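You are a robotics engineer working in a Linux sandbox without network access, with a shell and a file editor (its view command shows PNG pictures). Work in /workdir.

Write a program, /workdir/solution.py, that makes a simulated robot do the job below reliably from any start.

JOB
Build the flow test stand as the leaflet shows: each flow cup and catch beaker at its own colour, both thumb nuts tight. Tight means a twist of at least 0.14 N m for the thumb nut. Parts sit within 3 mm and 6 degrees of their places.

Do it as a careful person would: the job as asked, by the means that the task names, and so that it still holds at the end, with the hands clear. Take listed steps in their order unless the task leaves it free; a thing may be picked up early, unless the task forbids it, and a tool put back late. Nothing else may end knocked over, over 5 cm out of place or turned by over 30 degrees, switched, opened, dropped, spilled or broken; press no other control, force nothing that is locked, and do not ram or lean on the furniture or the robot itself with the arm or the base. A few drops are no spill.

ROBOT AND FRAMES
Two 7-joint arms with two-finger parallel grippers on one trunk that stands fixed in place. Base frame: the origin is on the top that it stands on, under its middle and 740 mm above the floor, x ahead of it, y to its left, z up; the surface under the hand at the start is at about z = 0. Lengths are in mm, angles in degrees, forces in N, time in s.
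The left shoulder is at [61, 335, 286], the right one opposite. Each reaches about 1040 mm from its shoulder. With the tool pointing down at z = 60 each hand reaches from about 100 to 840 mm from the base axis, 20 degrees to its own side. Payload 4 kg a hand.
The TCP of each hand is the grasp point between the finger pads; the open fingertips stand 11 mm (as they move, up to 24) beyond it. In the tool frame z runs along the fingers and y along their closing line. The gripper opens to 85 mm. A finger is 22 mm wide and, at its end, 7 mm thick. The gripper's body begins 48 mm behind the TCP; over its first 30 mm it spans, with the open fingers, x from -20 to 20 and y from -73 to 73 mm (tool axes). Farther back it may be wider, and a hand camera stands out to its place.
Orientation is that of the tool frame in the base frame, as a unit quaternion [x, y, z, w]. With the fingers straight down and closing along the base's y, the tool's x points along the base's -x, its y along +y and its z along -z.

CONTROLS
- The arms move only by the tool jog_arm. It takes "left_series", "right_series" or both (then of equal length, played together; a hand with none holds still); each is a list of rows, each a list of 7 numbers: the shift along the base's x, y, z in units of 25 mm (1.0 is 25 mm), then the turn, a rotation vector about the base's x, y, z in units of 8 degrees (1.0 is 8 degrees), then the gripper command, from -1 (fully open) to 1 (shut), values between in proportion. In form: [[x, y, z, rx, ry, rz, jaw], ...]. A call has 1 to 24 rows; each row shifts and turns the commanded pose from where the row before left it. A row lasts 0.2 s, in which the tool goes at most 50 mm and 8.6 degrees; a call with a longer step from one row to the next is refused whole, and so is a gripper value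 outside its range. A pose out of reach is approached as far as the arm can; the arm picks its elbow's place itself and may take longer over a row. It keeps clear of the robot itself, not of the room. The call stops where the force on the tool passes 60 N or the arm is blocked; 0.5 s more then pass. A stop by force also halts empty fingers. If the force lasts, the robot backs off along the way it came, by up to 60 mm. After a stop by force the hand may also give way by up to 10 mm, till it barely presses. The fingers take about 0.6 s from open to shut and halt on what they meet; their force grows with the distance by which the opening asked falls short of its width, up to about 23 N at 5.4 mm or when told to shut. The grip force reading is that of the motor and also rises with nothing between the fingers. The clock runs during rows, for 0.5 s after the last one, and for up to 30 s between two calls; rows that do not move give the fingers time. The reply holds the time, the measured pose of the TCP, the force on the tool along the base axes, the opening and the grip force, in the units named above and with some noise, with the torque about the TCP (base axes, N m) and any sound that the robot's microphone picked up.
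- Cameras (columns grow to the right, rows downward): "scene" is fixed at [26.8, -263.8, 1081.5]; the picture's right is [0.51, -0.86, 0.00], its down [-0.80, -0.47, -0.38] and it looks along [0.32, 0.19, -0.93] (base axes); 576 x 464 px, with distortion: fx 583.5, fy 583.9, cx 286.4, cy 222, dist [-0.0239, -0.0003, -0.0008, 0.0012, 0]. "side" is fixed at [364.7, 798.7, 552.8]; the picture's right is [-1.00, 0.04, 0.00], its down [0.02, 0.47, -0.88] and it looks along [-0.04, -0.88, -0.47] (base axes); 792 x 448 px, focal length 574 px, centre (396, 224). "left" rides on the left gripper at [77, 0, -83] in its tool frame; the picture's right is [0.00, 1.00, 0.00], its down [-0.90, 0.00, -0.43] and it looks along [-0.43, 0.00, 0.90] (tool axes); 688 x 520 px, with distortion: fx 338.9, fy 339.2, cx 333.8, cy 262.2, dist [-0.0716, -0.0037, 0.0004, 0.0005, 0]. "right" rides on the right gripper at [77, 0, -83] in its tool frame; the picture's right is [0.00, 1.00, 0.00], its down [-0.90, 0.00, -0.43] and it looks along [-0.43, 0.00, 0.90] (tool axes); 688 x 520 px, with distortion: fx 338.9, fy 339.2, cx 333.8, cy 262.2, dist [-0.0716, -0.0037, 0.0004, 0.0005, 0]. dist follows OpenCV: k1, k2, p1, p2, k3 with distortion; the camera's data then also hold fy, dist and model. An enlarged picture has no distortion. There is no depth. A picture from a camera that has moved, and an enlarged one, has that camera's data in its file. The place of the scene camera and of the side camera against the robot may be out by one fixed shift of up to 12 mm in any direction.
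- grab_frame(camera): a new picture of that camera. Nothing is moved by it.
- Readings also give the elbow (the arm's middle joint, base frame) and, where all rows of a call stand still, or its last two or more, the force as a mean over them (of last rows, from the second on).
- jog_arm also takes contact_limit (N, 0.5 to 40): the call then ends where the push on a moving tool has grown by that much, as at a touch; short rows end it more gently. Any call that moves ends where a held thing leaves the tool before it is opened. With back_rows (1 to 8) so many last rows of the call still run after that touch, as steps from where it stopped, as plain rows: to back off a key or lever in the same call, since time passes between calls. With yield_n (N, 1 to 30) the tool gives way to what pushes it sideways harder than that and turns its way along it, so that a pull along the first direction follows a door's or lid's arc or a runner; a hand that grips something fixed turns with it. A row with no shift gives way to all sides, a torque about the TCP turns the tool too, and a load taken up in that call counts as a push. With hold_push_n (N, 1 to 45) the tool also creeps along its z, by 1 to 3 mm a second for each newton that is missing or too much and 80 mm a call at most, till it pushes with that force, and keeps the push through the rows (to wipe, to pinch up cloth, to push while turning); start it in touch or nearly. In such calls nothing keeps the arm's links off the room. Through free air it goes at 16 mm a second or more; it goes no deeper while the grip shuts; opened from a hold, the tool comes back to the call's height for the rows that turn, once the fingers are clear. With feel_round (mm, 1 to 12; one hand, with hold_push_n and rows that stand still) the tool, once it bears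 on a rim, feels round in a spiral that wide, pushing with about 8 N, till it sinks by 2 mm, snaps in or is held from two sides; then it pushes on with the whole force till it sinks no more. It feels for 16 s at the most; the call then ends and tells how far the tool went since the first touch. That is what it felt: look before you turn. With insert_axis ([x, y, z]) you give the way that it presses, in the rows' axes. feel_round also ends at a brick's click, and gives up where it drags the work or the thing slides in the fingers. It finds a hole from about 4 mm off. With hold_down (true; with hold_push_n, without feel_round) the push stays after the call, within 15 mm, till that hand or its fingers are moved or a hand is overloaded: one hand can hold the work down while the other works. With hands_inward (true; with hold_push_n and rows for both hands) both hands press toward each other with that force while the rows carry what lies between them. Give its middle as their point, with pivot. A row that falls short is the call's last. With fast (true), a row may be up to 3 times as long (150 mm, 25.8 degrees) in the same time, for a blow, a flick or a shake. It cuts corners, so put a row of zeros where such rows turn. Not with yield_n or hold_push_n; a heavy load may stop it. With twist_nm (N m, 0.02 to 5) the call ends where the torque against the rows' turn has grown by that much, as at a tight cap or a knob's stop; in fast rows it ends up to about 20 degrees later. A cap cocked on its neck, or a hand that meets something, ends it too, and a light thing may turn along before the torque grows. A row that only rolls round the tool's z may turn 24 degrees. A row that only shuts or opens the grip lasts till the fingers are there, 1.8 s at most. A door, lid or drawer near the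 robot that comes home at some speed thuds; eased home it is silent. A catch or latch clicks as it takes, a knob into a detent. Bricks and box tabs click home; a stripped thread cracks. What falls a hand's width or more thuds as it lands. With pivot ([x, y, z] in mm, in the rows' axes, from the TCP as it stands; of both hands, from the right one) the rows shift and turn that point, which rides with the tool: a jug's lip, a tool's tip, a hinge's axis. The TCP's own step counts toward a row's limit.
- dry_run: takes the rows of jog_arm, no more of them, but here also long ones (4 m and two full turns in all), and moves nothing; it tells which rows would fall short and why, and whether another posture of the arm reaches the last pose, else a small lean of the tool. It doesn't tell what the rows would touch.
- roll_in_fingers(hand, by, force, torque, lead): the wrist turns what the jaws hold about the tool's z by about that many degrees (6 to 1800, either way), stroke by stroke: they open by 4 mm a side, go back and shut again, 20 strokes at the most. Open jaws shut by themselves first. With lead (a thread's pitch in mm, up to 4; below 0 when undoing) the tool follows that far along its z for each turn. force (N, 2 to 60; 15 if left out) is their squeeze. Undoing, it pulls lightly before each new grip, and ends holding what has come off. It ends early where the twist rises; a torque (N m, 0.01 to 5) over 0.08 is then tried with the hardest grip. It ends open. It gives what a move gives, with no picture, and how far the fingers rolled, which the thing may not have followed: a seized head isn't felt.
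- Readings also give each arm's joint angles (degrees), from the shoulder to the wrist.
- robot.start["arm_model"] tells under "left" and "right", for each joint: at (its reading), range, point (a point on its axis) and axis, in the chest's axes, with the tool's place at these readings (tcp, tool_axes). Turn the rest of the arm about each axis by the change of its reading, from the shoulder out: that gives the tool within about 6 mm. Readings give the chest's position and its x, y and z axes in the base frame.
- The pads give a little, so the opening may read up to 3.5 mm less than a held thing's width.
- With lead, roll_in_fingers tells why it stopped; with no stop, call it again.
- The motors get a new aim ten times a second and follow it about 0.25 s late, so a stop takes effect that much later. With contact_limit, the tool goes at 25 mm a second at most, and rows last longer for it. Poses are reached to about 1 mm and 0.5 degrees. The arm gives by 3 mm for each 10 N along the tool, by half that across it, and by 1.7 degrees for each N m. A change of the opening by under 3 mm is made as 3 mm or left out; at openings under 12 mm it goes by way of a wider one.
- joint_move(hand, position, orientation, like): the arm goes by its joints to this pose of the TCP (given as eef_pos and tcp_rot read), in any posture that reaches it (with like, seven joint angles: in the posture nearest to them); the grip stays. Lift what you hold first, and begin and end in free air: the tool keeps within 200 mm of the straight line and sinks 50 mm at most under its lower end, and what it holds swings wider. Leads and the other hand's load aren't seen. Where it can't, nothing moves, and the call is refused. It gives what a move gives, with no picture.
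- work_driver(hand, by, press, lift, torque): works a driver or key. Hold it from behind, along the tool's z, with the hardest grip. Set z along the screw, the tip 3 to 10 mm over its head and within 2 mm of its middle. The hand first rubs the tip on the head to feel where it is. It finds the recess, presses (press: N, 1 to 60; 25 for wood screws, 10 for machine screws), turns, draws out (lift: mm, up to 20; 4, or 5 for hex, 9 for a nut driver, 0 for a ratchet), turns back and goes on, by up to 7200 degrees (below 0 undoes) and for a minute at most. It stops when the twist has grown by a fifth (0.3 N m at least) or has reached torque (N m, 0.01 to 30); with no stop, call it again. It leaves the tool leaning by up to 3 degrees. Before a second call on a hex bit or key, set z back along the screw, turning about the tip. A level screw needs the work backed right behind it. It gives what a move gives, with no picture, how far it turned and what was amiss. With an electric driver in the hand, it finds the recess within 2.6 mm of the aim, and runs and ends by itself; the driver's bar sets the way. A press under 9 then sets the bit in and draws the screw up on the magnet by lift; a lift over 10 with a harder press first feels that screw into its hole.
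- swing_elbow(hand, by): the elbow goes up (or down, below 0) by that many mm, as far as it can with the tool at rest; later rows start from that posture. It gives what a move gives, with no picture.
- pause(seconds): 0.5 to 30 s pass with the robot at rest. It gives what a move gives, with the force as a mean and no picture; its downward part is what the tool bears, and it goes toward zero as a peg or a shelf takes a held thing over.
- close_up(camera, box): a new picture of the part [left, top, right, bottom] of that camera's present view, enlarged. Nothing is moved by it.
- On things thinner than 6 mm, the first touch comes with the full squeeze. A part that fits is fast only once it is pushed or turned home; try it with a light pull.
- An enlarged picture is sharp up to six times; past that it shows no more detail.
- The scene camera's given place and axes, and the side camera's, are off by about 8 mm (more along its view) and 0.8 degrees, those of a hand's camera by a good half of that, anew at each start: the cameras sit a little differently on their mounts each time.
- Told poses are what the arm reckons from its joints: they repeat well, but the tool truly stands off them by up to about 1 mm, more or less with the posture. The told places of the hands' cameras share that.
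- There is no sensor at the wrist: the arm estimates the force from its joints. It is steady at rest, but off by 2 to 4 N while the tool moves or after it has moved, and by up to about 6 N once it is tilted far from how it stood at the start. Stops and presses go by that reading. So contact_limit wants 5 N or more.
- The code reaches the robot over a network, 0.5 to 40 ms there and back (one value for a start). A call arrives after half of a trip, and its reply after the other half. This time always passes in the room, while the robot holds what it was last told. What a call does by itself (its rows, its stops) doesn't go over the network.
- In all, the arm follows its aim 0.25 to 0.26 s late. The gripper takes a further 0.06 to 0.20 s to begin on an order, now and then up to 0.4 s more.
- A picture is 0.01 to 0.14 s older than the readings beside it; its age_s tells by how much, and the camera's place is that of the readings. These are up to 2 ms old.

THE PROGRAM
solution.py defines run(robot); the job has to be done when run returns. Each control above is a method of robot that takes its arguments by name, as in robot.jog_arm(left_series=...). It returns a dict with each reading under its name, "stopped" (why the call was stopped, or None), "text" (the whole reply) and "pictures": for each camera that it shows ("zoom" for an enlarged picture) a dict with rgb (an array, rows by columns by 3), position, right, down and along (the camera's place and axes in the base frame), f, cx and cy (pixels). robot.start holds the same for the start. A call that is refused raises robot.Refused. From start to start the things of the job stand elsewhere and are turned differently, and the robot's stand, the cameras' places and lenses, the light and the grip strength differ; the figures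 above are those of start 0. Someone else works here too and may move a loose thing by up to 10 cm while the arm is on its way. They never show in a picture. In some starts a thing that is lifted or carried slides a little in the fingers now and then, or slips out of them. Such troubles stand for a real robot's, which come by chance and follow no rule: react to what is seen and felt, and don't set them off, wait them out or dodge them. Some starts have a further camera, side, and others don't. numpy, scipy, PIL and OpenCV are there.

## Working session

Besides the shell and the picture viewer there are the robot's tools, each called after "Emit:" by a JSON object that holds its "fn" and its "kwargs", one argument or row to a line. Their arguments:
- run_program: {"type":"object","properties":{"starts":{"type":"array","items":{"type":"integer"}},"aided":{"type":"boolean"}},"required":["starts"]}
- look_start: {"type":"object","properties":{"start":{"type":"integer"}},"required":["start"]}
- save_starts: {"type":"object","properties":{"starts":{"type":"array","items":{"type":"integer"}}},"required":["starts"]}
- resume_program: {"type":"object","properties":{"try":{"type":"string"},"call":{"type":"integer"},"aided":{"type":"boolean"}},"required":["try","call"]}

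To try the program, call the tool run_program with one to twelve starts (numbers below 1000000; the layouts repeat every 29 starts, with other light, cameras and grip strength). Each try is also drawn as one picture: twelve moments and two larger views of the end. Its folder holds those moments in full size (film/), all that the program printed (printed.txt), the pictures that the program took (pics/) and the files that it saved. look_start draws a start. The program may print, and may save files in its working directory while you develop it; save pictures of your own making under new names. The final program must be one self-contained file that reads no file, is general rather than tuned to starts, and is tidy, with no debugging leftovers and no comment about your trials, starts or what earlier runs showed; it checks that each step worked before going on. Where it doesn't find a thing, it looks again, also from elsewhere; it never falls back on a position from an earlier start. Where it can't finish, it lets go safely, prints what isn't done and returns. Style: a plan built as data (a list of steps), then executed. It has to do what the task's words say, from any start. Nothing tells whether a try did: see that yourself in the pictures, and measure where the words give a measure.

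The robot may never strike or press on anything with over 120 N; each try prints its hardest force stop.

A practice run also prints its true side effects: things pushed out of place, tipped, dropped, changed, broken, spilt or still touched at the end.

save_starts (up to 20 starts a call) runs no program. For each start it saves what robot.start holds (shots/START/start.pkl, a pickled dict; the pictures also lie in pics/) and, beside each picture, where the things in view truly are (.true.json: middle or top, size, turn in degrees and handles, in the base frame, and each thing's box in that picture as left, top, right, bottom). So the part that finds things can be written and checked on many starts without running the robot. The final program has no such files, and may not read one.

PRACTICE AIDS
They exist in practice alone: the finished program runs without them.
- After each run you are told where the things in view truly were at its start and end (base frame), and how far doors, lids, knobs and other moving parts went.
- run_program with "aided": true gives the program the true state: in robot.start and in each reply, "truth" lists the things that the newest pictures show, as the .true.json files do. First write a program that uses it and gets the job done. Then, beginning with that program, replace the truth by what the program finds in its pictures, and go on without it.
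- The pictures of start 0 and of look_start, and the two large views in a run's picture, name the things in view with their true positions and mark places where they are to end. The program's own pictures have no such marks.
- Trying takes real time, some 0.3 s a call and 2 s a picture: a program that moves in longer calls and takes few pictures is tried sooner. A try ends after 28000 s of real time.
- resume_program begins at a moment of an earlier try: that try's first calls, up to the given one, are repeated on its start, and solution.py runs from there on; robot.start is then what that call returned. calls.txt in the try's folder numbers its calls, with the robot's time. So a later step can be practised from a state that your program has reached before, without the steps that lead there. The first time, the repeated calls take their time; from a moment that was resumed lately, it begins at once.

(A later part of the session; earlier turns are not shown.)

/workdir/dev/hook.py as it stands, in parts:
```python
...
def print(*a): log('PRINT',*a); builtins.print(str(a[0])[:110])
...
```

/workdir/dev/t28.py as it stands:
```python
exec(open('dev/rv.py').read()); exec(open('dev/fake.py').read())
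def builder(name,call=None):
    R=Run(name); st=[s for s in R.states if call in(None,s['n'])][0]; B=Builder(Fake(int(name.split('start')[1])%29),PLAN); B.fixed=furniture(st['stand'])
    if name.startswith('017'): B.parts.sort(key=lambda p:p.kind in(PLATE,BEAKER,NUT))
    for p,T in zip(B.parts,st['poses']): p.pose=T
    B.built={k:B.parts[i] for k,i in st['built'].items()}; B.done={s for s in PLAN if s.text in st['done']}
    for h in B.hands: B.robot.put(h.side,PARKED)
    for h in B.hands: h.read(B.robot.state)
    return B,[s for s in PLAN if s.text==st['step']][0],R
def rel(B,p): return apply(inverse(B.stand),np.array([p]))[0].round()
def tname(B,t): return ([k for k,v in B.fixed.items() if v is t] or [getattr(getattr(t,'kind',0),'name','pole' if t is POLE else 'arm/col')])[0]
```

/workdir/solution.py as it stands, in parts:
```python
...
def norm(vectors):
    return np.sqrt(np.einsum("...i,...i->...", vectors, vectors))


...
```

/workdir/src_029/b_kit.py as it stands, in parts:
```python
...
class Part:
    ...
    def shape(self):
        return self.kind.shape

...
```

Emit:
{"fn": "run_program", "kwargs": {
  "starts": [174,175,176,177,178]
}}

```text
start 174: the program ran to its end; ended at 1725 s after 740 calls; force stops 0; side effects: none; picture: runs/030_start174/film.png
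truly, at the start (base frame, mm): stand leg middle [380.0, -376.0, 66.0], turned -100.0 degrees; stand leg middle [620.0, -396.0, 8.0], turned 87.0 degrees; cup bridge middle [493.0, -90.0, 23.0], turned -90.0 degrees; catch beaker middle [411.0, -325.0, 30.0], turned -90.0 degrees; flow cup middle [335.0, 145.0, 39.0], turned -90.0 degrees; cup plunger middle [270.0, 115.0, 49.0], turned 27.0 degrees; catch beaker middle [217.0, -256.0, 30.0], turned -114.0 degrees; flow cup middle [487.0, 145.0, 39.0], turned -90.0 degrees; cup plunger middle [196.0, 49.0, 37.0], turned -102.0 degrees; catch beaker middle [511.0, -316.0, 30.0], turned -78.0 degrees; flow cup middle [168.0, 110.0, 22.0], turned 123.0 degrees; cup plunger middle [540.0, 222.0, 22.0], turned 112.0 degrees; catch beaker middle [335.0, -325.0, 30.0], turned -90.0 degrees; flow cup middle [411.0, 145.0, 39.0], turned -90.0 degrees; cup plunger middle [396.0, 277.0, 24.0], turned 112.0 degrees; ruled plate middle [373.0, -480.0, 44.0], turned 0.0 degrees
truly, at the end (base frame, mm): stand leg middle [348.0, 52.0, 80.0], turned -91.0 degrees; stand leg middle [348.0, -232.0, 80.0], turned -91.0 degrees; cup bridge middle [349.0, -90.0, 119.0], turned -90.0 degrees; catch beaker middle [349.0, -3.0, 44.0], turned 6.0 degrees; flow cup middle [349.0, -3.0, 121.0], turned -92.0 degrees; cup plunger middle [350.0, -120.0, 146.0], turned -137.0 degrees; catch beaker middle [348.0, -61.0, 44.0], turned -75.0 degrees; flow cup middle [349.0, -61.0, 121.0], turned -98.0 degrees; cup plunger middle [348.0, -3.0, 146.0], turned -126.0 degrees; catch beaker middle [349.0, -119.0, 44.0], turned 41.0 degrees; flow cup middle [350.0, -120.0, 121.0], turned 81.0 degrees; cup plunger middle [350.0, -177.0, 146.0],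 turned -160.0 degrees; catch beaker middle [349.0, -177.0, 44.0], turned -163.0 degrees; flow cup middle [349.0, -177.0, 121.0], turned -114.0 degrees; cup plunger middle [349.0, -62.0, 146.0], turned 0.0 degrees; ruled plate middle [393.0, -90.0, 58.0], turned 90.0 degrees
The stand is built.

start 175: the program ran to its end; ended at 1974 s after 855 calls; force stops 0; side effects: none; picture: runs/030_start175/film.png
truly, at the start (base frame, mm): stand leg middle [407.0, -479.0, 66.0], turned 146.0 degrees; stand leg middle [435.0, -317.0, 66.0], turned -86.0 degrees; cup bridge middle [443.0, -40.0, 23.0], turned -90.0 degrees; catch beaker middle [361.0, -275.0, 30.0], turned -90.0 degrees; flow cup middle [237.0, 312.0, 30.0], turned 11.0 degrees; cup plunger middle [122.0, 267.0, 37.0], turned 15.0 degrees; catch beaker middle [189.0, -285.0, 30.0], turned -57.0 degrees; flow cup middle [393.0, 299.0, 37.0], turned 28.0 degrees; cup plunger middle [284.0, 391.0, 24.0], turned 95.0 degrees; catch beaker middle [437.0, -275.0, 30.0], turned -90.0 degrees; flow cup middle [133.0, 177.0, 22.0], turned -12.0 degrees; cup plunger middle [439.0, 389.0, 24.0], turned 109.0 degrees; catch beaker middle [285.0, -275.0, 30.0], turned -90.0 degrees; flow cup middle [361.0, 195.0, 39.0], turned -90.0 degrees; cup plunger middle [357.0, 408.0, 37.0], turned -60.0 degrees; ruled plate middle [323.0, -430.0, 44.0], turned 0.0 degrees
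truly, at the end (base frame, mm): stand leg middle [298.0, -182.0, 80.0], turned -91.0 degrees; stand leg middle [298.0, 102.0, 80.0], turned -91.0 degrees; cup bridge middle [298.0, -40.0, 119.0], turned -90.0 degrees; catch beaker middle [298.0, 47.0, 44.0], turned -74.0 degrees; flow cup middle [299.0, 47.0, 121.0], turned -27.0 degrees; cup plunger middle [299.0, 47.0, 146.0], turned -5.0 degrees; catch beaker middle [299.0, -11.0, 44.0], turned 17.0 degrees; flow cup middle [297.0, -11.0, 121.0], turned 48.0 degrees; cup plunger middle [298.0, -127.0, 146.0], turned -86.0 degrees; catch beaker middle [299.0, -69.0, 44.0], turned -46.0 degrees; flow cup middle [299.0, -70.0, 121.0], turned 36.0 degrees; cup plunger middle [297.0, -11.0, 146.0], turned -60.0 degrees; catch beaker middle [299.0, -127.0, 44.0], turned -165.0 degrees; flow cup middle [298.0, -127.0, 121.0], turned -123.0 degrees; cup plunger middle [300.0, -71.0, 146.0], turned 143.0 degrees; ruled plate middle [343.0, -40.0, 58.0], turned 90.0 degrees
plunger into the purple cup: the plunger slipped out of the fingers
The stand is built.

start 176: the program ran to its end; ended at 1857 s after 800 calls; force stops 0; side effects: none; picture: runs/030_start176/film.png
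truly, at the start (base frame, mm): stand leg middle [358.0, -387.0, 66.0], turned -96.0 degrees; stand leg middle [474.0, -409.0, 66.0], turned 80.0 degrees; cup bridge middle [443.0, -40.0, 23.0], turned -90.0 degrees; catch beaker middle [376.0, -294.0, 30.0], turned 88.0 degrees; flow cup middle [247.0, 228.0, 37.0], turned 102.0 degrees; cup plunger middle [131.0, 164.0, 37.0], turned -65.0 degrees; catch beaker middle [175.0, -291.0, 30.0], turned -47.0 degrees; flow cup middle [409.0, 240.0, 31.0], turned -180.0 degrees; cup plunger middle [225.0, 289.0, 47.0], turned -98.0 degrees; catch beaker middle [437.0, -275.0, 30.0], turned -90.0 degrees; flow cup middle [139.0, 264.0, 28.0], turned 65.0 degrees; cup plunger middle [455.0, 311.0, 24.0], turned -106.0 degrees; catch beaker middle [248.0, -277.0, 30.0], turned 162.0 degrees; flow cup middle [361.0, 195.0, 39.0], turned -90.0 degrees; cup plunger middle [312.0, 374.0, 24.0], turned -64.0 degrees; ruled plate middle [323.0, -430.0, 44.0], turned 0.0 degrees
truly, at the end (base frame, mm): stand leg middle [298.0, -182.0, 80.0], turned -90.0 degrees; stand leg middle [298.0, 102.0, 80.0], turned 90.0 degrees; cup bridge middle [298.0, -40.0, 119.0], turned -90.0 degrees; catch beaker middle [299.0, 46.0, 44.0], turned 100.0 degrees; flow cup middle [297.0, 47.0, 121.0], turned 82.0 degrees; cup plunger middle [297.0, 48.0, 146.0], turned -98.0 degrees; catch beaker middle [298.0, -11.0, 44.0], turned -150.0 degrees; flow cup middle [299.0, -11.0, 121.0], turned 133.0 degrees; cup plunger middle [298.0, -69.0, 146.0], turned 132.0 degrees; catch beaker middle [298.0, -70.0, 44.0], turned -72.0 degrees; flow cup middle [299.0, -69.0, 121.0], turned 111.0 degrees; cup plunger middle [299.0, -10.0, 146.0], turned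 -120.0 degrees; catch beaker middle [299.0, -127.0, 44.0], turned 86.0 degrees; flow cup middle [299.0, -128.0, 121.0], turned -99.0 degrees; cup plunger middle [299.0, -129.0, 146.0], turned -145.0 degrees; ruled plate middle [343.0, -40.0, 58.0], turned 90.0 degrees
The stand is built.

start 177: the program ran to its end; ended at 2139 s after 871 calls; force stops 0; side effects: none; picture: runs/030_start177/film.png
truly, at the start (base frame, mm): stand leg middle [505.0, -348.0, 66.0], turned -54.0 degrees; stand leg middle [549.0, -510.0, 8.0], turned 111.0 degrees; cup bridge middle [493.0, 10.0, 23.0], turned -90.0 degrees; catch beaker middle [386.0, -251.0, 30.0], turned -68.0 degrees; flow cup middle [335.0, 245.0, 39.0], turned -90.0 degrees; cup plunger middle [324.0, 352.0, 24.0], turned -38.0 degrees; catch beaker middle [188.0, -128.0, 26.0], turned 105.0 degrees; flow cup middle [487.0, 245.0, 39.0], turned -90.0 degrees; cup plunger middle [222.0, 204.0, 24.0], turned 46.0 degrees; catch beaker middle [454.0, -213.0, 30.0], turned 114.0 degrees; flow cup middle [173.0, 323.0, 28.0], turned 23.0 degrees; cup plunger middle [408.0, 371.0, 24.0], turned -76.0 degrees; catch beaker middle [319.0, -227.0, 30.0], turned 93.0 degrees; flow cup middle [411.0, 245.0, 39.0], turned -90.0 degrees; cup plunger middle [537.0, 338.0, 24.0], turned -124.0 degrees; ruled plate middle [373.0, -380.0, 44.0], turned 0.0 degrees
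truly, at the end (base frame, mm): stand leg middle [348.0, 152.0, 80.0], turned 89.0 degrees; stand leg middle [348.0, -131.0, 80.0], turned 90.0 degrees; cup bridge middle [349.0, 10.0, 119.0], turned -90.0 degrees; catch beaker middle [348.0, 97.0, 44.0], turned -51.0 degrees; flow cup middle [347.0, 98.0, 121.0], turned -91.0 degrees; cup plunger middle [348.0, -18.0, 146.0], turned -78.0 degrees; catch beaker middle [348.0, 39.0, 44.0], turned -41.0 degrees; flow cup middle [349.0, 38.0, 121.0], turned -136.0 degrees; cup plunger middle [349.0, 38.0, 146.0], turned -151.0 degrees; catch beaker middle [349.0, -19.0, 44.0], turned 160.0 degrees; flow cup middle [349.0, -18.0, 121.0], turned 61.0 degrees; cup plunger middle [348.0, 98.0, 146.0], turned -135.0 degrees; catch beaker middle [348.0, -77.0, 44.0], turned 168.0 degrees; flow cup middle [350.0, -76.0, 121.0], turned -99.0 degrees; cup plunger middle [350.0, -76.0, 146.0], turned -136.0 degrees; ruled plate middle [393.0, 10.0, 58.0], turned 90.0 degrees
plunger into the green cup: the right arm would come too close to something
The stand is built.

start 178: the program ran to its end; ended at 2042 s after 926 calls; force stops 0; side effects: none; picture: runs/030_start178/film.png
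truly, at the start (base frame, mm): stand leg middle [609.0, -298.0, 11.0], turned -90.0 degrees; stand leg middle [530.0, -446.0, 66.0], turned 2.0 degrees; cup bridge middle [493.0, -90.0, 23.0], turned -90.0 degrees; catch beaker middle [411.0, -325.0, 30.0], turned -90.0 degrees; flow cup middle [335.0, 145.0, 39.0], turned -90.0 degrees; cup plunger middle [133.0, 327.0, 15.0], turned 135.0 degrees; catch beaker middle [204.0, -257.0, 30.0], turned -16.0 degrees; flow cup middle [487.0, 145.0, 39.0], turned -90.0 degrees; cup plunger middle [217.0, 272.0, 24.0], turned 80.0 degrees; catch beaker middle [487.0, -325.0, 30.0], turned -90.0 degrees; flow cup middle [259.0, 145.0, 39.0], turned -90.0 degrees; cup plunger middle [358.0, 312.0, 24.0], turned -179.0 degrees; catch beaker middle [335.0, -325.0, 30.0], turned -90.0 degrees; flow cup middle [420.0, 190.0, 37.0], turned -174.0 degrees; cup plunger middle [395.0, 263.0, 24.0], turned -21.0 degrees; ruled plate middle [373.0, -480.0, 44.0], turned 0.0 degrees
truly, at the end (base frame, mm): stand leg middle [348.0, -232.0, 80.0], turned -91.0 degrees; stand leg middle [348.0, 52.0, 80.0], turned 89.0 degrees; cup bridge middle [348.0, -90.0, 119.0], turned -90.0 degrees; catch beaker middle [348.0, -4.0, 44.0], turned -29.0 degrees; flow cup middle [348.0, -3.0, 121.0], turned -97.0 degrees; cup plunger middle [348.0, -61.0, 146.0], turned -162.0 degrees; catch beaker middle [348.0, -61.0, 44.0], turned 46.0 degrees; flow cup middle [347.0, -61.0, 121.0], turned -113.0 degrees; cup plunger middle [349.0, -120.0, 146.0], turned -135.0 degrees; catch beaker middle [348.0, -119.0, 44.0], turned -50.0 degrees; flow cup middle [349.0, -120.0, 121.0], turned -144.0 degrees; cup plunger middle [348.0, -2.0, 146.0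], turned 172.0 degrees; catch beaker middle [348.0, -176.0, 44.0], turned -143.0 degrees; flow cup middle [348.0, -176.0, 121.0], turned 167.0 degrees; cup plunger middle [348.0, -176.0, 146.0], turned 41.0 degrees; ruled plate middle [393.0, -90.0, 58.0], turned 90.0 degrees
purple beaker into its ring: the fingers did not close on the catch beaker
The stand is built.
```

```bash
cd /workdir && cp solution.py solution_030.py && md5sum solution.py && ls runs/030_start174 runs/030_start174/film && tail -5 runs/030_start174/calls.txt && grep -c . runs/030_start174/calls.txt && grep roll_in runs/030_start174/calls.txt | cut -c1-300; cat dev/t59.py
```

```text
ebb592c91b6d208e348446555b20e64a  solution.py
runs/030_start174:
calls.txt
film
film.png
pics
printed.txt
solution.py

runs/030_start174/film:
00_0s.png
01_42s.png
02_86s.png
03_130s.png
04_233s.png
05_328s.png
06_466s.png
07_752s.png
08_1115s.png
09_1309s.png
10_1529s.png
11_1725s.png
735 1719.3 s jog_arm
736 1719.3 s grab_frame
737 1721.7 s joint_move
738 1723.1 s joint_move
739 1724.6 s joint_move
739
305 628.3 s roll_in_fingers
308 701.4 s roll_in_fingers
311 751.8 s roll_in_fingers
314 764.8 s roll_in_fingers
348 877.8 s roll_in_fingers
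351 942.5 s roll_in_fingers
354 996.0 s roll_in_fingers
357 1009.0 s roll_in_fingers
# end views of a run's starts: t59.py RUNPREFIX
exec(open('dev/t28.py').read())
import glob
ims=[]
for d in sorted(glob.glob(f'runs/{sys.argv[1]}_start*')):
    R=Run(d.split('/')[1]); S=R.stand; L=open(d+'/log.txt').read().split('\n')
    n0=[int(l[1:].split()[0]) for l in L if '==== STEP' in l][-1]
    n=[k for k in R.vd if k>n0][:1] or [max(R.vd)]
    v=R.view(n[0]); pts=v.project(apply(S,np.array([[-20,0,80.],[-20,0,180.]])))
    up=pts[1]-pts[0]; ang=np.degrees(np.arctan2(up[0],-up[1]))
    k=470/(400*v.focal[0]/norm(apply(S,np.array([[-20,0,80.]]))[0]-v.eye))
    M=cv2.getRotationMatrix2D(tuple(pts[0]),ang,k); M[:,2]+=np.array([235,190])-pts[0]
    im=cv2.warpAffine(v.rgb,M,(470,380),flags=cv2.INTER_CUBIC); im=(255*(im/255.)**.8).astype(np.uint8)
    cv2.putText(im,d.split('start')[1],(4,20),0,.7,(255,255,0),2); ims.append(im)
    tq=[l.split('roll_in_fingers')[1] for l in L if 'roll_in_fingers' in l]
    print(d[5:],'rolls',[(('T' if 'torque asked' in t else '-')+t.split('[')[0].split()[-1]) for t in tq],'pinches',sum('PINCHED' in l for l in L),'leans',[l.split('LEAN ')[1] for l in L if 'LEAN' in l])
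while len(ims)%4: ims.append(ims[0]*0)
cv2.imwrite('m0.png',np.vstack([np.hstack(ims[i:i+4]) for i in range(0,len(ims),4)])[...,::-1])
```

View /workdir/runs/030_start174/film.png

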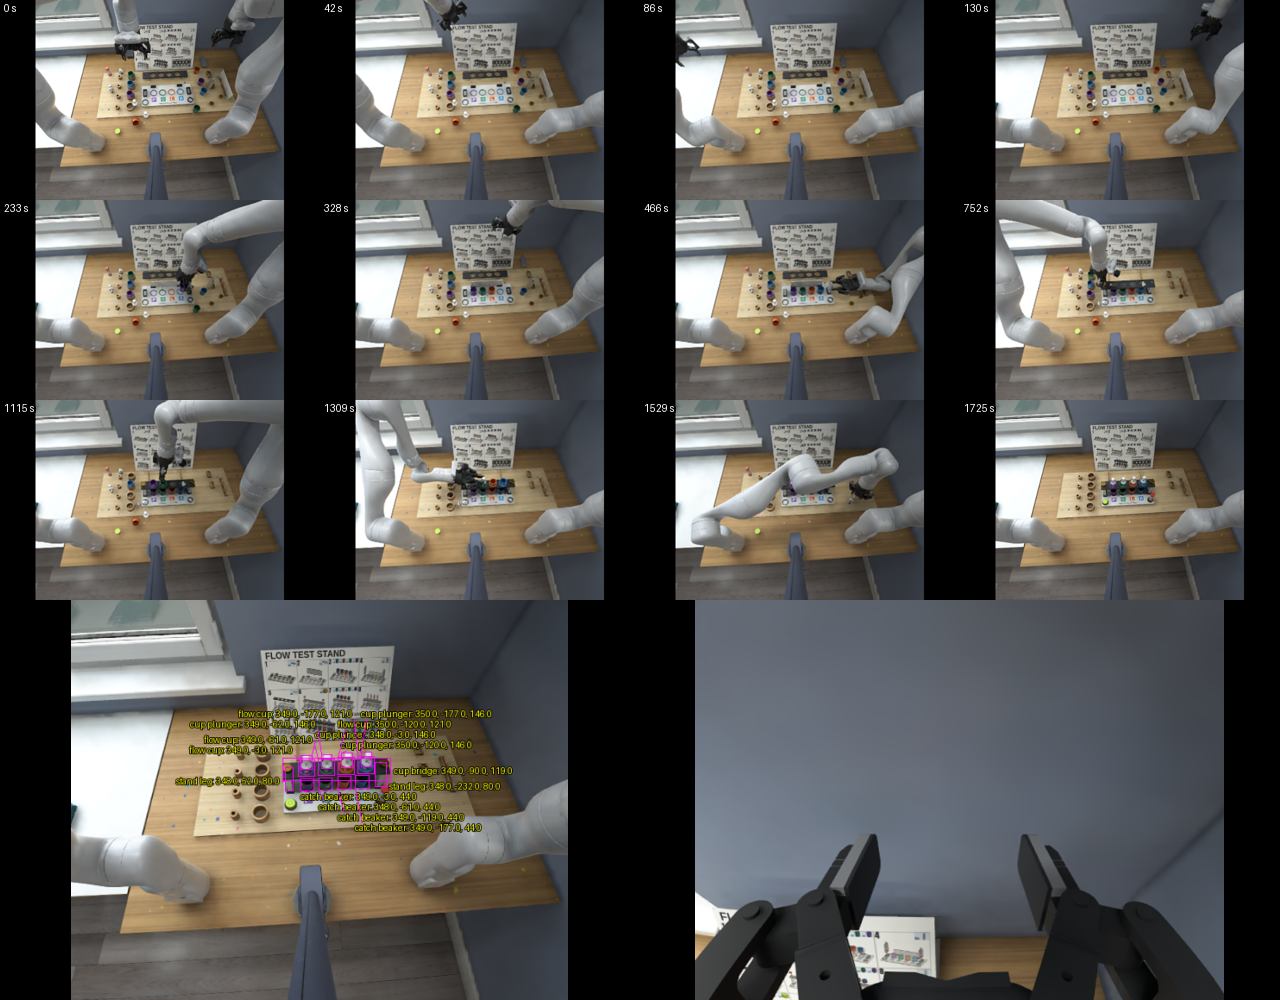

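```bash
cd /workdir && for s in 174 175 176 177 178; do d=runs/030_start$s; stat -c '%y %n' $d/solution.py $d/film.png $d/printed.txt; ls -tr --full-time $d/pics | sed -n '2p;$p' | awk '{print $7,$9}'; done; ls runs/030_start174/pics | tail -8; cat runs/030_start174/pics/$(ls runs/030_start174/pics | grep json | tail -1)
```

```text
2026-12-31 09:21:31.478866759 +0000 runs/030_start174/solution.py
1970-01-01 00:00:00.000000000 +0000 runs/030_start174/film.png
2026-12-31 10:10:12.786555927 +0000 runs/030_start174/printed.txt
00:00:00.000000000 793_left.png
00:00:00.000000000 000_left.json
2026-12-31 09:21:29.242134063 +0000 runs/030_start175/solution.py
1970-01-01 00:00:00.000000000 +0000 runs/030_start175/film.png
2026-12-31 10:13:55.497834986 +0000 runs/030_start175/printed.txt
00:00:00.000000000 912_left.png
00:00:00.000000000 000_left.json
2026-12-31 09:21:49.461795400 +0000 runs/030_start176/solution.py
1970-01-01 00:00:00.000000000 +0000 runs/030_start176/film.png
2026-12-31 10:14:27.441833621 +0000 runs/030_start176/printed.txt
00:00:00.000000000 852_left.png
00:00:00.000000000 000_left.json
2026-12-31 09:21:31.214038599 +0000 runs/030_start177/solution.py
1970-01-01 00:00:00.000000000 +0000 runs/030_start177/film.png
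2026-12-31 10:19:09.673821564 +0000 runs/030_start177/printed.txt
00:00:00.000000000 929_right.png
00:00:00.000000000 000_left.json
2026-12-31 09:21:31.217537857 +0000 runs/030_start178/solution.py
1970-01-01 00:00:00.000000000 +0000 runs/030_start178/film.png
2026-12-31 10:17:15.133826457 +0000 runs/030_start178/printed.txt
00:00:00.000000000 985_left.png
00:00:00.000000000 000_left.json
776_right.json
776_right.png
781_right.json
781_right.png
786_right.json
786_right.png
793_left.json
793_left.png
{"position": [368.9, 204.3, 130.0], "right": [0.4329, -0.6621, 0.6118], "down": [-0.6827, 0.2023, 0.7021], "along": [-0.5887, -0.7216, -0.3644], "f": 338.9, "cx": 333.8, "cy": 262.2, "fy": 339.2, "dist": [-0.0716, -0.0037, 0.0004, 0.0005, 0], "model": "radial", "age_s": 0.044}
```

```bash
cd /workdir && cat > dev/t60.py <<'EOF'
# end views of clean-build runs: t60.py RUNPREFIX start:bridge_x:bridge_y ...
import sys, glob, json, cv2, numpy as np
ims=[]
for a in sys.argv[2:]:
    s,bx,by=a.split(':'); d=f'runs/{sys.argv[1]}_start{s}'; O=np.array([float(bx)-145,float(by),0])
    f=sorted(glob.glob(d+'/pics/*.json'),key=lambda p:int(p.split('/')[-1].split('_')[0]))[-1]
    c=json.load(open(f)); im=cv2.imread(f[:-5]+'.png')
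    def pr(p):
        q=p-np.array(c['position']); v=np.array([q@c['right'],q@c['down'],q@c['along']]); x,y=v[:2]/v[2]; r=x*x+y*y
        k=1+c['dist'][0]*r+c['dist'][1]*r*r
        return np.array([c['cx']+c['f']*x*k,c['cy']+c['f']*y*k])
    p0,p1=pr(O+[-20,0,85]),pr(O+[-20,0,185]); up=p1-p0; ang=np.degrees(np.arctan2(up[0],-up[1]))
    k=620/(420*c['f']/np.linalg.norm(O+[-20,0,85]-c['position']))
    M=cv2.getRotationMatrix2D(tuple(p0),ang,k); M[:,2]+=np.array([310,230])-p0
    o=cv2.warpAffine(im,M,(620,480),flags=cv2.INTER_CUBIC); o=(255*(o/255.)**.8).astype(np.uint8)
    cv2.putText(o,s,(4,22),0,.8,(0,255,255),2); ims.append(o)
    L=[l.split() for l in open(d+'/calls.txt')]
    print(s,f.split('/')[-1],'roll s:',[round(float(l[1])-float(p[1])) for p,l in zip(L,L[1:]) if l[3]=='roll_in_fingers'])
while len(ims)%3: ims.append(ims[0]*0)
cv2.imwrite('m0.png',np.vstack([np.hstack(ims[i:i+3]) for i in range(0,len(ims),3)]))
EOF
python3 dev/t60.py 030 174:493:-90 175:443:-40 176:443:-40 177:493:10 178:493:-90 && cp m0.png ends_030.png && md5sum solution.py solution_030.py
```

```text
174 793_left.json roll s: [65, 71, 48, 11, 65, 63, 52, 11]
175 912_left.json roll s: [64, 71, 51, 12, 62, 71, 53, 11]
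176 852_left.json roll s: [64, 72, 61, 12, 62, 72, 52, 11]
177 929_right.json roll s: [63, 72, 54, 12, 60, 72, 64, 11]
178 985_left.json roll s: [63, 71, 51, 12, 63, 72, 52, 12]
ebb592c91b6d208e348446555b20e64a  solution.py
ebb592c91b6d208e348446555b20e64a  solution_030.py
```

Emit:
{"fn": "run_program", "kwargs": {
  "starts": [179,180,181,182,183]
}}

```text
start 179: the program ran to its end; ended at 1807 s after 755 calls; force stops 0; side effects: none; picture: runs/031_start179/film.png
truly, at the start (base frame, mm): stand leg middle [405.0, -391.0, 66.0], turned -143.0 degrees; stand leg middle [290.0, -552.0, 8.0], turned -179.0 degrees; cup bridge middle [493.0, -40.0, 23.0], turned -90.0 degrees; catch beaker middle [404.0, -305.0, 30.0], turned 85.0 degrees; flow cup middle [335.0, 195.0, 39.0], turned -90.0 degrees; cup plunger middle [151.0, 194.0, 37.0], turned 64.0 degrees; catch beaker middle [226.0, -253.0, 30.0], turned -131.0 degrees; flow cup middle [487.0, 195.0, 39.0], turned -90.0 degrees; cup plunger middle [289.0, 266.0, 24.0], turned 136.0 degrees; catch beaker middle [498.0, -322.0, 30.0], turned -55.0 degrees; flow cup middle [259.0, 195.0, 39.0], turned -90.0 degrees; cup plunger middle [488.0, 380.0, 24.0], turned -55.0 degrees; catch beaker middle [313.0, -255.0, 30.0], turned -95.0 degrees; flow cup middle [411.0, 195.0, 39.0], turned -90.0 degrees; cup plunger middle [526.0, 290.0, 24.0], turned 33.0 degrees; ruled plate middle [373.0, -430.0, 44.0], turned 0.0 degrees
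truly, at the end (base frame, mm): stand leg middle [348.0, 102.0, 80.0], turned -91.0 degrees; stand leg middle [348.0, -182.0, 80.0], turned 89.0 degrees; cup bridge middle [348.0, -39.0, 119.0], turned -90.0 degrees; catch beaker middle [348.0, 47.0, 44.0], turned 133.0 degrees; flow cup middle [348.0, 48.0, 121.0], turned -93.0 degrees; cup plunger middle [347.0, 48.0, 146.0], turned 31.0 degrees; catch beaker middle [348.0, -11.0, 44.0], turned -55.0 degrees; flow cup middle [347.0, -9.0, 121.0], turned -99.0 degrees; cup plunger middle [349.0, -126.0, 146.0], turned -145.0 degrees; catch beaker middle [348.0, -69.0, 44.0], turned -22.0 degrees; flow cup middle [349.0, -68.0, 121.0], turned -111.0 degrees; cup plunger middle [347.0, -9.0, 146.0], turned -135.0 degrees; catch beaker middle [349.0, -127.0, 44.0], turned -141.0 degrees; flow cup middle [348.0, -126.0, 121.0], turned -89.0 degrees; cup plunger middle [349.0, -68.0, 146.0], turned 147.0 degrees; ruled plate middle [393.0, -39.0, 58.0], turned 90.0 degrees
right leg into its socket: the leg slipped out of the fingers
The stand is built.

start 180: the program ran to its end; ended at 2084 s after 884 calls; force stops 0; side effects: none; picture: runs/031_start180/film.png
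truly, at the start (base frame, mm): stand leg middle [618.0, -398.0, 8.0], turned -79.0 degrees; stand leg middle [401.0, -604.0, 8.0], turned 133.0 degrees; cup bridge middle [493.0, -90.0, 23.0], turned -90.0 degrees; catch beaker middle [436.0, -314.0, 30.0], turned -65.0 degrees; flow cup middle [335.0, 145.0, 39.0], turned -90.0 degrees; cup plunger middle [247.0, 142.0, 49.0], turned 13.0 degrees; catch beaker middle [276.0, -298.0, 30.0], turned 100.0 degrees; flow cup middle [487.0, 145.0, 39.0], turned -90.0 degrees; cup plunger middle [335.0, 257.0, 24.0], turned -130.0 degrees; catch beaker middle [507.0, -338.0, 30.0], turned -137.0 degrees; flow cup middle [170.0, 159.0, 28.0], turned 113.0 degrees; cup plunger middle [442.0, 253.0, 24.0], turned -122.0 degrees; catch beaker middle [335.0, -325.0, 30.0], turned -90.0 degrees; flow cup middle [411.0, 145.0, 39.0], turned -90.0 degrees; cup plunger middle [522.0, 340.0, 24.0], turned -41.0 degrees; ruled plate middle [373.0, -480.0, 44.0], turned 0.0 degrees
truly, at the end (base frame, mm): stand leg middle [349.0, -232.0, 80.0], turned 90.0 degrees; stand leg middle [348.0, 52.0, 80.0], turned 90.0 degrees; cup bridge middle [348.0, -89.0, 119.0], turned -90.0 degrees; catch beaker middle [348.0, -2.0, 44.0], turned -67.0 degrees; flow cup middle [349.0, -2.0, 121.0], turned -100.0 degrees; cup plunger middle [348.0, -1.0, 146.0], turned -94.0 degrees; catch beaker middle [349.0, -61.0, 44.0], turned 150.0 degrees; flow cup middle [347.0, -60.0, 121.0], turned -88.0 degrees; cup plunger middle [346.0, -60.0, 146.0], turned 153.0 degrees; catch beaker middle [348.0, -118.0, 44.0], turned -116.0 degrees; flow cup middle [349.0, -120.0, 121.0], turned 74.0 degrees; cup plunger middle [348.0, -119.0, 146.0],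 turned -150.0 degrees; catch beaker middle [349.0, -177.0, 44.0], turned -144.0 degrees; flow cup middle [348.0, -175.0, 121.0], turned -109.0 degrees; cup plunger middle [348.0, -175.0, 146.0], turned -135.0 degrees; ruled plate middle [393.0, -90.0, 58.0], turned 90.0 degrees
left thumb nut onto its stud: the thumb nut slipped out of the fingers
plunger into the green cup: the plunger slipped out of the fingers
The stand is built.

start 181: the program ran to its end; ended at 2188 s after 983 calls; force stops 0; side effects: none; picture: runs/031_start181/film.png
truly, at the start (base frame, mm): stand leg middle [290.0, -469.0, 66.0], turned -176.0 degrees; stand leg middle [334.0, -465.0, 66.0], turned 43.0 degrees; cup bridge middle [443.0, -40.0, 23.0], turned -90.0 degrees; catch beaker middle [369.0, -293.0, 30.0], turned -91.0 degrees; flow cup middle [285.0, 195.0, 39.0], turned -90.0 degrees; cup plunger middle [194.0, 344.0, 24.0], turned 88.0 degrees; catch beaker middle [188.0, -348.0, 30.0], turned 12.0 degrees; flow cup middle [437.0, 195.0, 39.0], turned -90.0 degrees; cup plunger middle [245.0, 275.0, 24.0], turned -151.0 degrees; catch beaker middle [461.0, -301.0, 30.0], turned 32.0 degrees; flow cup middle [209.0, 195.0, 39.0], turned -90.0 degrees; cup plunger middle [433.0, 343.0, 24.0], turned 34.0 degrees; catch beaker middle [266.0, -287.0, 30.0], turned 21.0 degrees; flow cup middle [361.0, 195.0, 39.0], turned -90.0 degrees; cup plunger middle [350.0, 379.0, 23.0], turned 165.0 degrees; ruled plate middle [323.0, -430.0, 44.0], turned 0.0 degrees
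truly, at the end (base frame, mm): stand leg middle [298.0, -182.0, 80.0], turned -90.0 degrees; stand leg middle [298.0, 102.0, 80.0], turned 90.0 degrees; cup bridge middle [298.0, -40.0, 119.0], turned -90.0 degrees; catch beaker middle [299.0, 47.0, 44.0], turned -78.0 degrees; flow cup middle [299.0, 48.0, 121.0], turned -114.0 degrees; cup plunger middle [299.0, -70.0, 146.0], turned -136.0 degrees; catch beaker middle [299.0, -12.0, 44.0], turned 40.0 degrees; flow cup middle [299.0, -11.0, 121.0], turned -118.0 degrees; cup plunger middle [300.0, -128.0, 146.0], turned -119.0 degrees; catch beaker middle [299.0, -70.0, 44.0], turned 103.0 degrees; flow cup middle [299.0, -69.0, 121.0], turned -83.0 degrees; cup plunger middle [299.0, -11.0, 146.0], turned -133.0 degrees; catch beaker middle [299.0, -127.0, 44.0], turned -53.0 degrees; flow cup middle [299.0, -128.0, 121.0], turned -65.0 degrees; cup plunger middle [299.0, 48.0, 146.0], turned -63.0 degrees; ruled plate middle [343.0, -40.0, 58.0], turned 90.0 degrees
level into the left front ring: the level is not where it was
last look at the whole stand: the left arm has no free way
The stand is built.

start 182: the program ran to its end; ended at 1825 s after 769 calls; force stops 0; side effects: none; picture: runs/031_start182/film.png
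truly, at the start (base frame, mm): stand leg middle [409.0, -416.0, 66.0], turned 54.0 degrees; stand leg middle [515.0, -385.0, 66.0], turned -99.0 degrees; cup bridge middle [493.0, 10.0, 23.0], turned -90.0 degrees; catch beaker middle [433.0, -242.0, 30.0], turned 158.0 degrees; flow cup middle [290.0, 304.0, 37.0], turned 99.0 degrees; cup plunger middle [206.0, 154.0, 22.0], turned -123.0 degrees; catch beaker middle [130.0, -86.0, 21.0], turned -37.0 degrees; flow cup middle [487.0, 245.0, 39.0], turned -90.0 degrees; cup plunger middle [162.0, 163.0, 37.0], turned 96.0 degrees; catch beaker middle [509.0, -244.0, 30.0], turned 10.0 degrees; flow cup middle [178.0, 243.0, 28.0], turned -147.0 degrees; cup plunger middle [349.0, 504.0, 15.0], turned 100.0 degrees; catch beaker middle [335.0, -225.0, 30.0], turned -90.0 degrees; flow cup middle [411.0, 245.0, 39.0], turned -90.0 degrees; cup plunger middle [513.0, 375.0, 24.0], turned 39.0 degrees; ruled plate middle [373.0, -380.0, 44.0], turned 0.0 degrees
truly, at the end (base frame, mm): stand leg middle [348.0, -132.0, 80.0], turned 89.0 degrees; stand leg middle [348.0, 152.0, 80.0], turned -90.0 degrees; cup bridge middle [348.0, 10.0, 119.0], turned -90.0 degrees; catch beaker middle [348.0, 97.0, 44.0], turned -146.0 degrees; flow cup middle [347.0, 97.0, 121.0], turned 44.0 degrees; cup plunger middle [349.0, -78.0, 146.0], turned -150.0 degrees; catch beaker middle [349.0, 39.0, 44.0], turned -15.0 degrees; flow cup middle [348.0, 38.0, 121.0], turned -141.0 degrees; cup plunger middle [348.0, 98.0, 146.0], turned 67.0 degrees; catch beaker middle [349.0, -19.0, 44.0], turned 73.0 degrees; flow cup middle [348.0, -20.0, 121.0], turned 153.0 degrees; cup plunger middle [348.0, 38.0, 146.0], turned 15.0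 degrees; catch beaker middle [348.0, -77.0, 44.0], turned -11.0 degrees; flow cup middle [349.0, -78.0, 121.0], turned -150.0 degrees; cup plunger middle [347.0, -20.0, 146.0], turned 123.0 degrees; ruled plate middle [393.0, 10.0, 58.0], turned 90.0 degrees
purple beaker into its ring: the fingers met something on their way in
The stand is built.

start 183: the program ran to its end; ended at 2034 s after 837 calls; force stops 0; side effects: none; picture: runs/031_start183/film.png
truly, at the start (base frame, mm): stand leg middle [418.0, -455.0, 66.0], turned 81.0 degrees; stand leg middle [373.0, -603.0, 8.0], turned -164.0 degrees; cup bridge middle [443.0, -90.0, 23.0], turned -90.0 degrees; catch beaker middle [367.0, -347.0, 30.0], turned -104.0 degrees; flow cup middle [285.0, 145.0, 39.0], turned -90.0 degrees; cup plunger middle [137.0, 27.0, 37.0], turned 134.0 degrees; catch beaker middle [124.0, -258.0, 18.0], turned -102.0 degrees; flow cup middle [466.0, 186.0, 31.0], turned -71.0 degrees; cup plunger middle [168.0, 311.0, 24.0], turned 172.0 degrees; catch beaker middle [471.0, -342.0, 30.0], turned 149.0 degrees; flow cup middle [125.0, 122.0, 28.0], turned -129.0 degrees; cup plunger middle [445.0, 321.0, 24.0], turned -102.0 degrees; catch beaker middle [245.0, -338.0, 30.0], turned -122.0 degrees; flow cup middle [309.0, 195.0, 31.0], turned -27.0 degrees; cup plunger middle [329.0, 299.0, 24.0], turned 126.0 degrees; ruled plate middle [323.0, -480.0, 44.0], turned 0.0 degrees
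truly, at the end (base frame, mm): stand leg middle [298.0, 52.0, 80.0], turned 90.0 degrees; stand leg middle [298.0, -232.0, 80.0], turned 90.0 degrees; cup bridge middle [298.0, -90.0, 119.0], turned -90.0 degrees; catch beaker middle [299.0, -3.0, 44.0], turned 16.0 degrees; flow cup middle [298.0, -3.0, 121.0], turned -91.0 degrees; cup plunger middle [299.0, -4.0, 146.0], turned 151.0 degrees; catch beaker middle [298.0, -60.0, 44.0], turned 34.0 degrees; flow cup middle [297.0, -61.0, 121.0], turned -31.0 degrees; cup plunger middle [298.0, -120.0, 146.0], turned -53.0 degrees; catch beaker middle [298.0, -119.0, 44.0], turned -93.0 degrees; flow cup middle [298.0, -120.0, 121.0], turned 177.0 degrees; cup plunger middle [298.0, -176.0, 146.0], turned -110.0 degrees; catch beaker middle [298.0, -177.0, 44.0], turned 162.0 degrees; flow cup middle [299.0, -176.0, 121.0], turned -64.0 degrees; cup plunger middle [297.0, -61.0, 146.0], turned -75.0 degrees; ruled plate middle [343.0, -91.0, 58.0], turned 90.0 degrees
right thumb nut onto its stud: the thumb nut is not where it was
The stand is built.
```

```bash
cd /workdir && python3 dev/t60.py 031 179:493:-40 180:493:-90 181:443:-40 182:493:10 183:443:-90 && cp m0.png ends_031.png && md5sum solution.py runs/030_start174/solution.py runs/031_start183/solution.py
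```

```text
179 811_left.json roll s: [62, 72, 52, 11, 62, 72, 52, 11]
180 941_left.json roll s: [62, 60, 60, 23, 12, 71, 63, 53, 12]
181 1042_right.json roll s: [63, 72, 53, 26, 62, 72, 51, 42]
182 821_left.json roll s: [65, 72, 49, 12, 63, 73, 52, 11]
183 892_right.json roll s: [63, 60, 67, 11, 63, 72, 53, 12]
ebb592c91b6d208e348446555b20e64a  solution.py
ebb592c91b6d208e348446555b20e64a  runs/030_start174/solution.py
ebb592c91b6d208e348446555b20e64a  runs/031_start183/solution.py
```

View /workdir/ends_030.png

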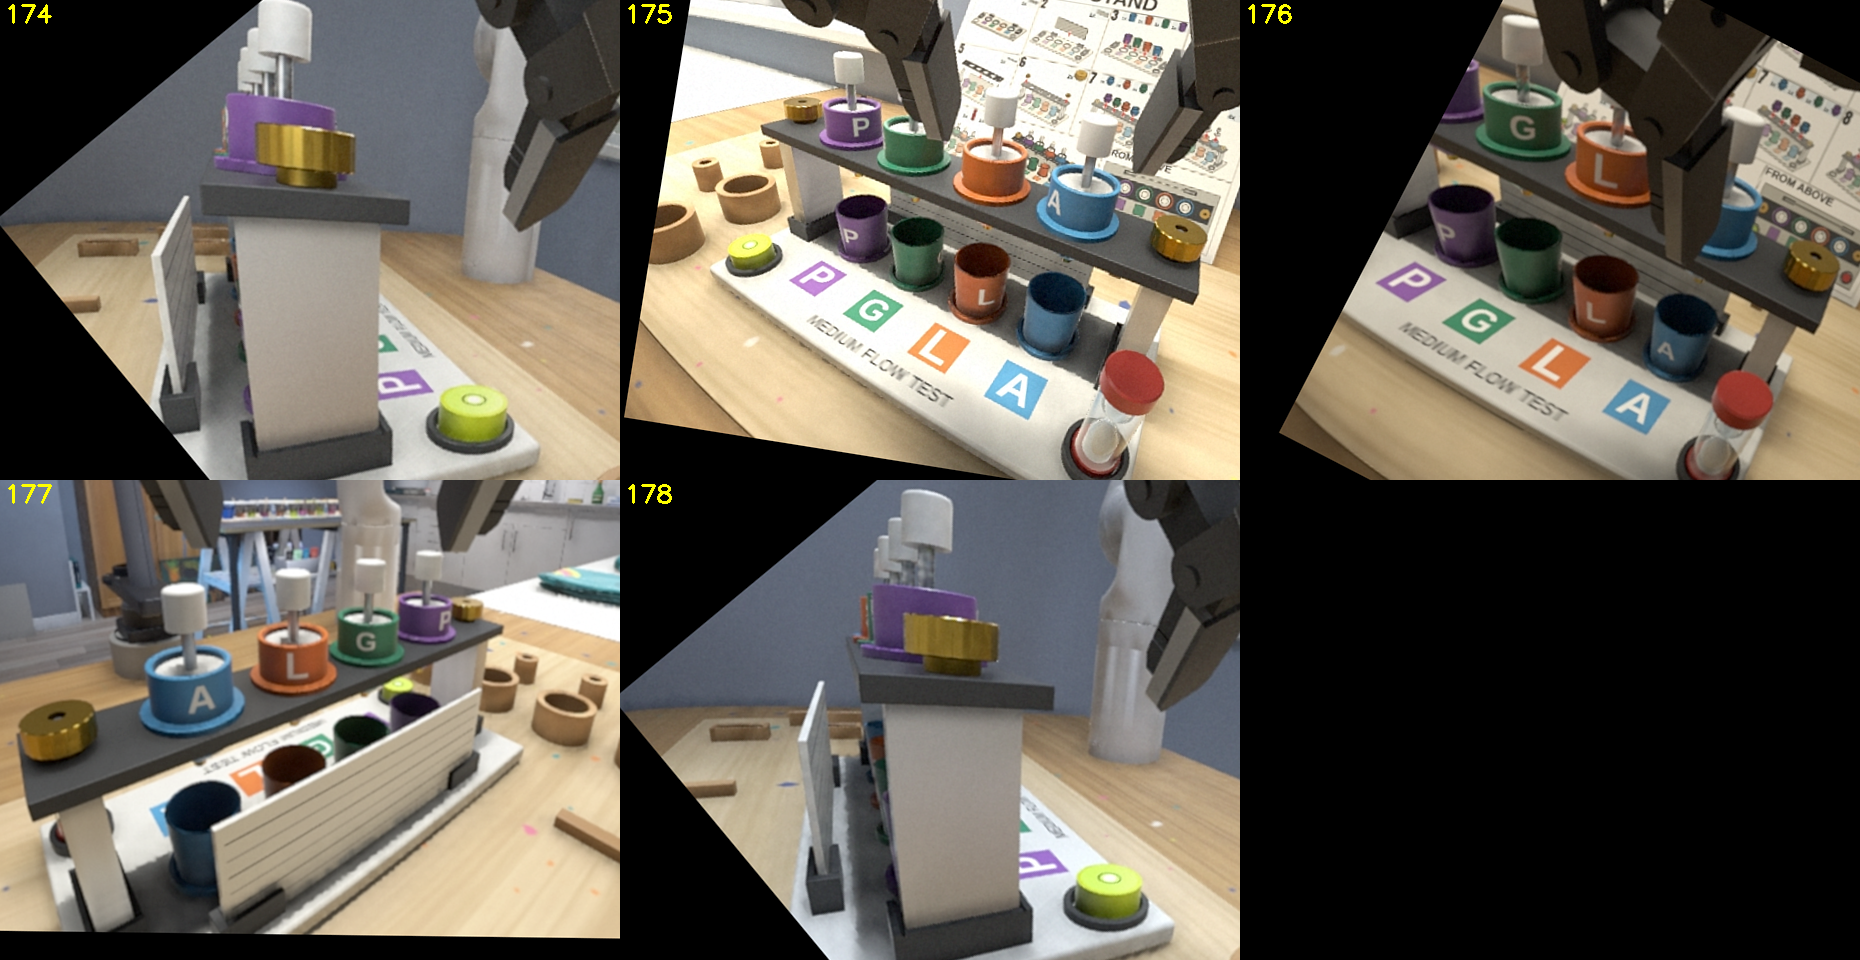

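View /workdir/ends_031.png

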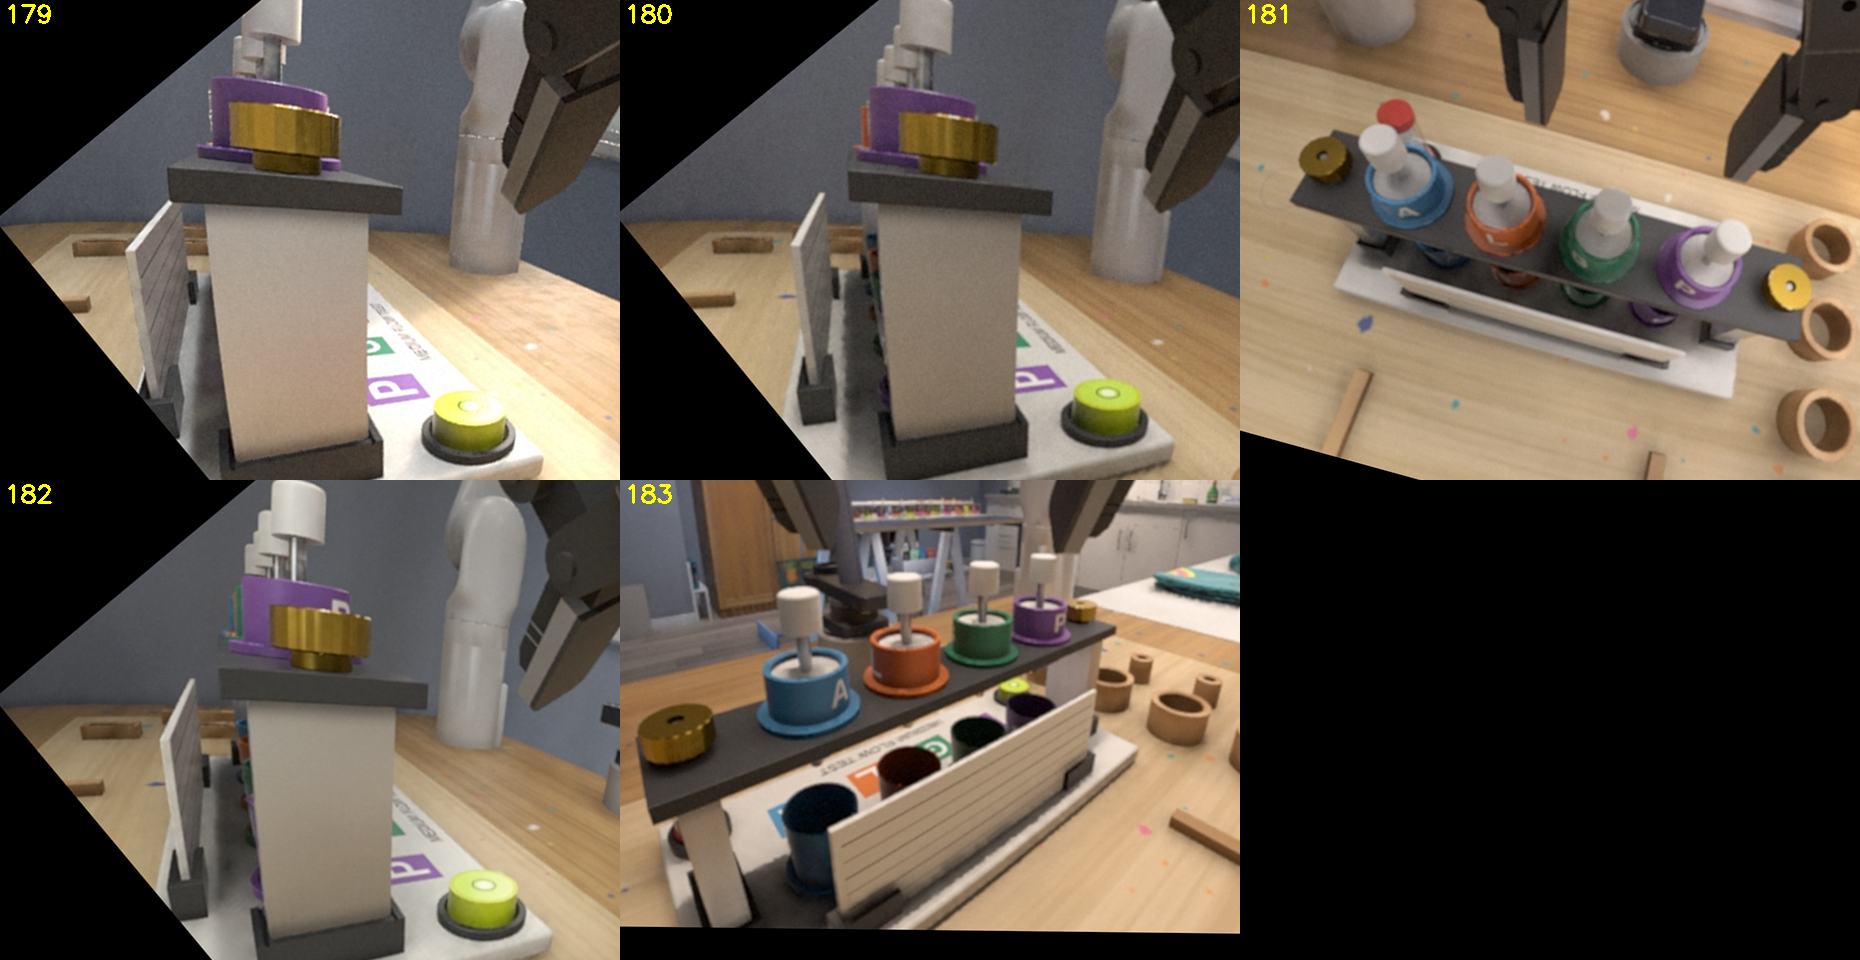

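```bash
cd /workdir && cat > dev/t61.py <<'EOF'
import glob, cv2, numpy as np
ims=[]
for d in sorted(glob.glob('runs/03[01]_start*')):
    im=cv2.imread(sorted(glob.glob(d+'/film/*.png'))[-1]); h,w=im.shape[:2]
    o=cv2.resize(im[int(h*.24):int(h*.66),int(w*.30):int(w*.78)],(480,340),interpolation=cv2.INTER_CUBIC)
    cv2.putText(o,d[-3:],(4,22),0,.8,(0,255,255),2); ims.append(o)
print(h,w)
while len(ims)%4: ims.append(ims[0]*0)
cv2.imwrite('ends_last.png',np.vstack([np.hstack(ims[i:i+4]) for i in range(0,len(ims),4)]))
EOF
python3 dev/t61.py; tail -32 runs/031_start181/calls.txt | tr '\n' ';'; echo; cat runs/031_start181/printed.txt
```

```text
400 640
952 2143.3 s jog_arm;953 2144.2 s jog_arm;954 2144.2 s grab_frame;955 2145.9 s jog_arm;956 2148.3 s jog_arm;957 2149.4 s jog_arm;958 2150.5 s jog_arm;959 2153.0 s jog_arm;960 2153.9 s jog_arm;961 2154.6 s jog_arm;962 2155.9 s jog_arm;963 2157.3 s jog_arm;964 2158.8 s jog_arm;965 2160.3 s jog_arm;966 2161.2 s joint_move;967 2162.4 s jog_arm;968 2163.3 s jog_arm;969 2163.3 s grab_frame;970 2168.7 s joint_move;971 2169.4 s jog_arm;972 2170.3 s jog_arm;973 2170.3 s grab_frame;974 2175.5 s joint_move;975 2176.2 s jog_arm;976 2177.1 s jog_arm;977 2177.1 s grab_frame;978 2182.5 s joint_move;979 2183.2 s jog_arm;980 2184.1 s jog_arm;981 2184.1 s grab_frame;982 2186.3 s joint_move;983 2188.5 s joint_move;
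level into the left front ring: the level is not where it was
last look at the whole stand: the left arm has no free way
The stand is built.
```

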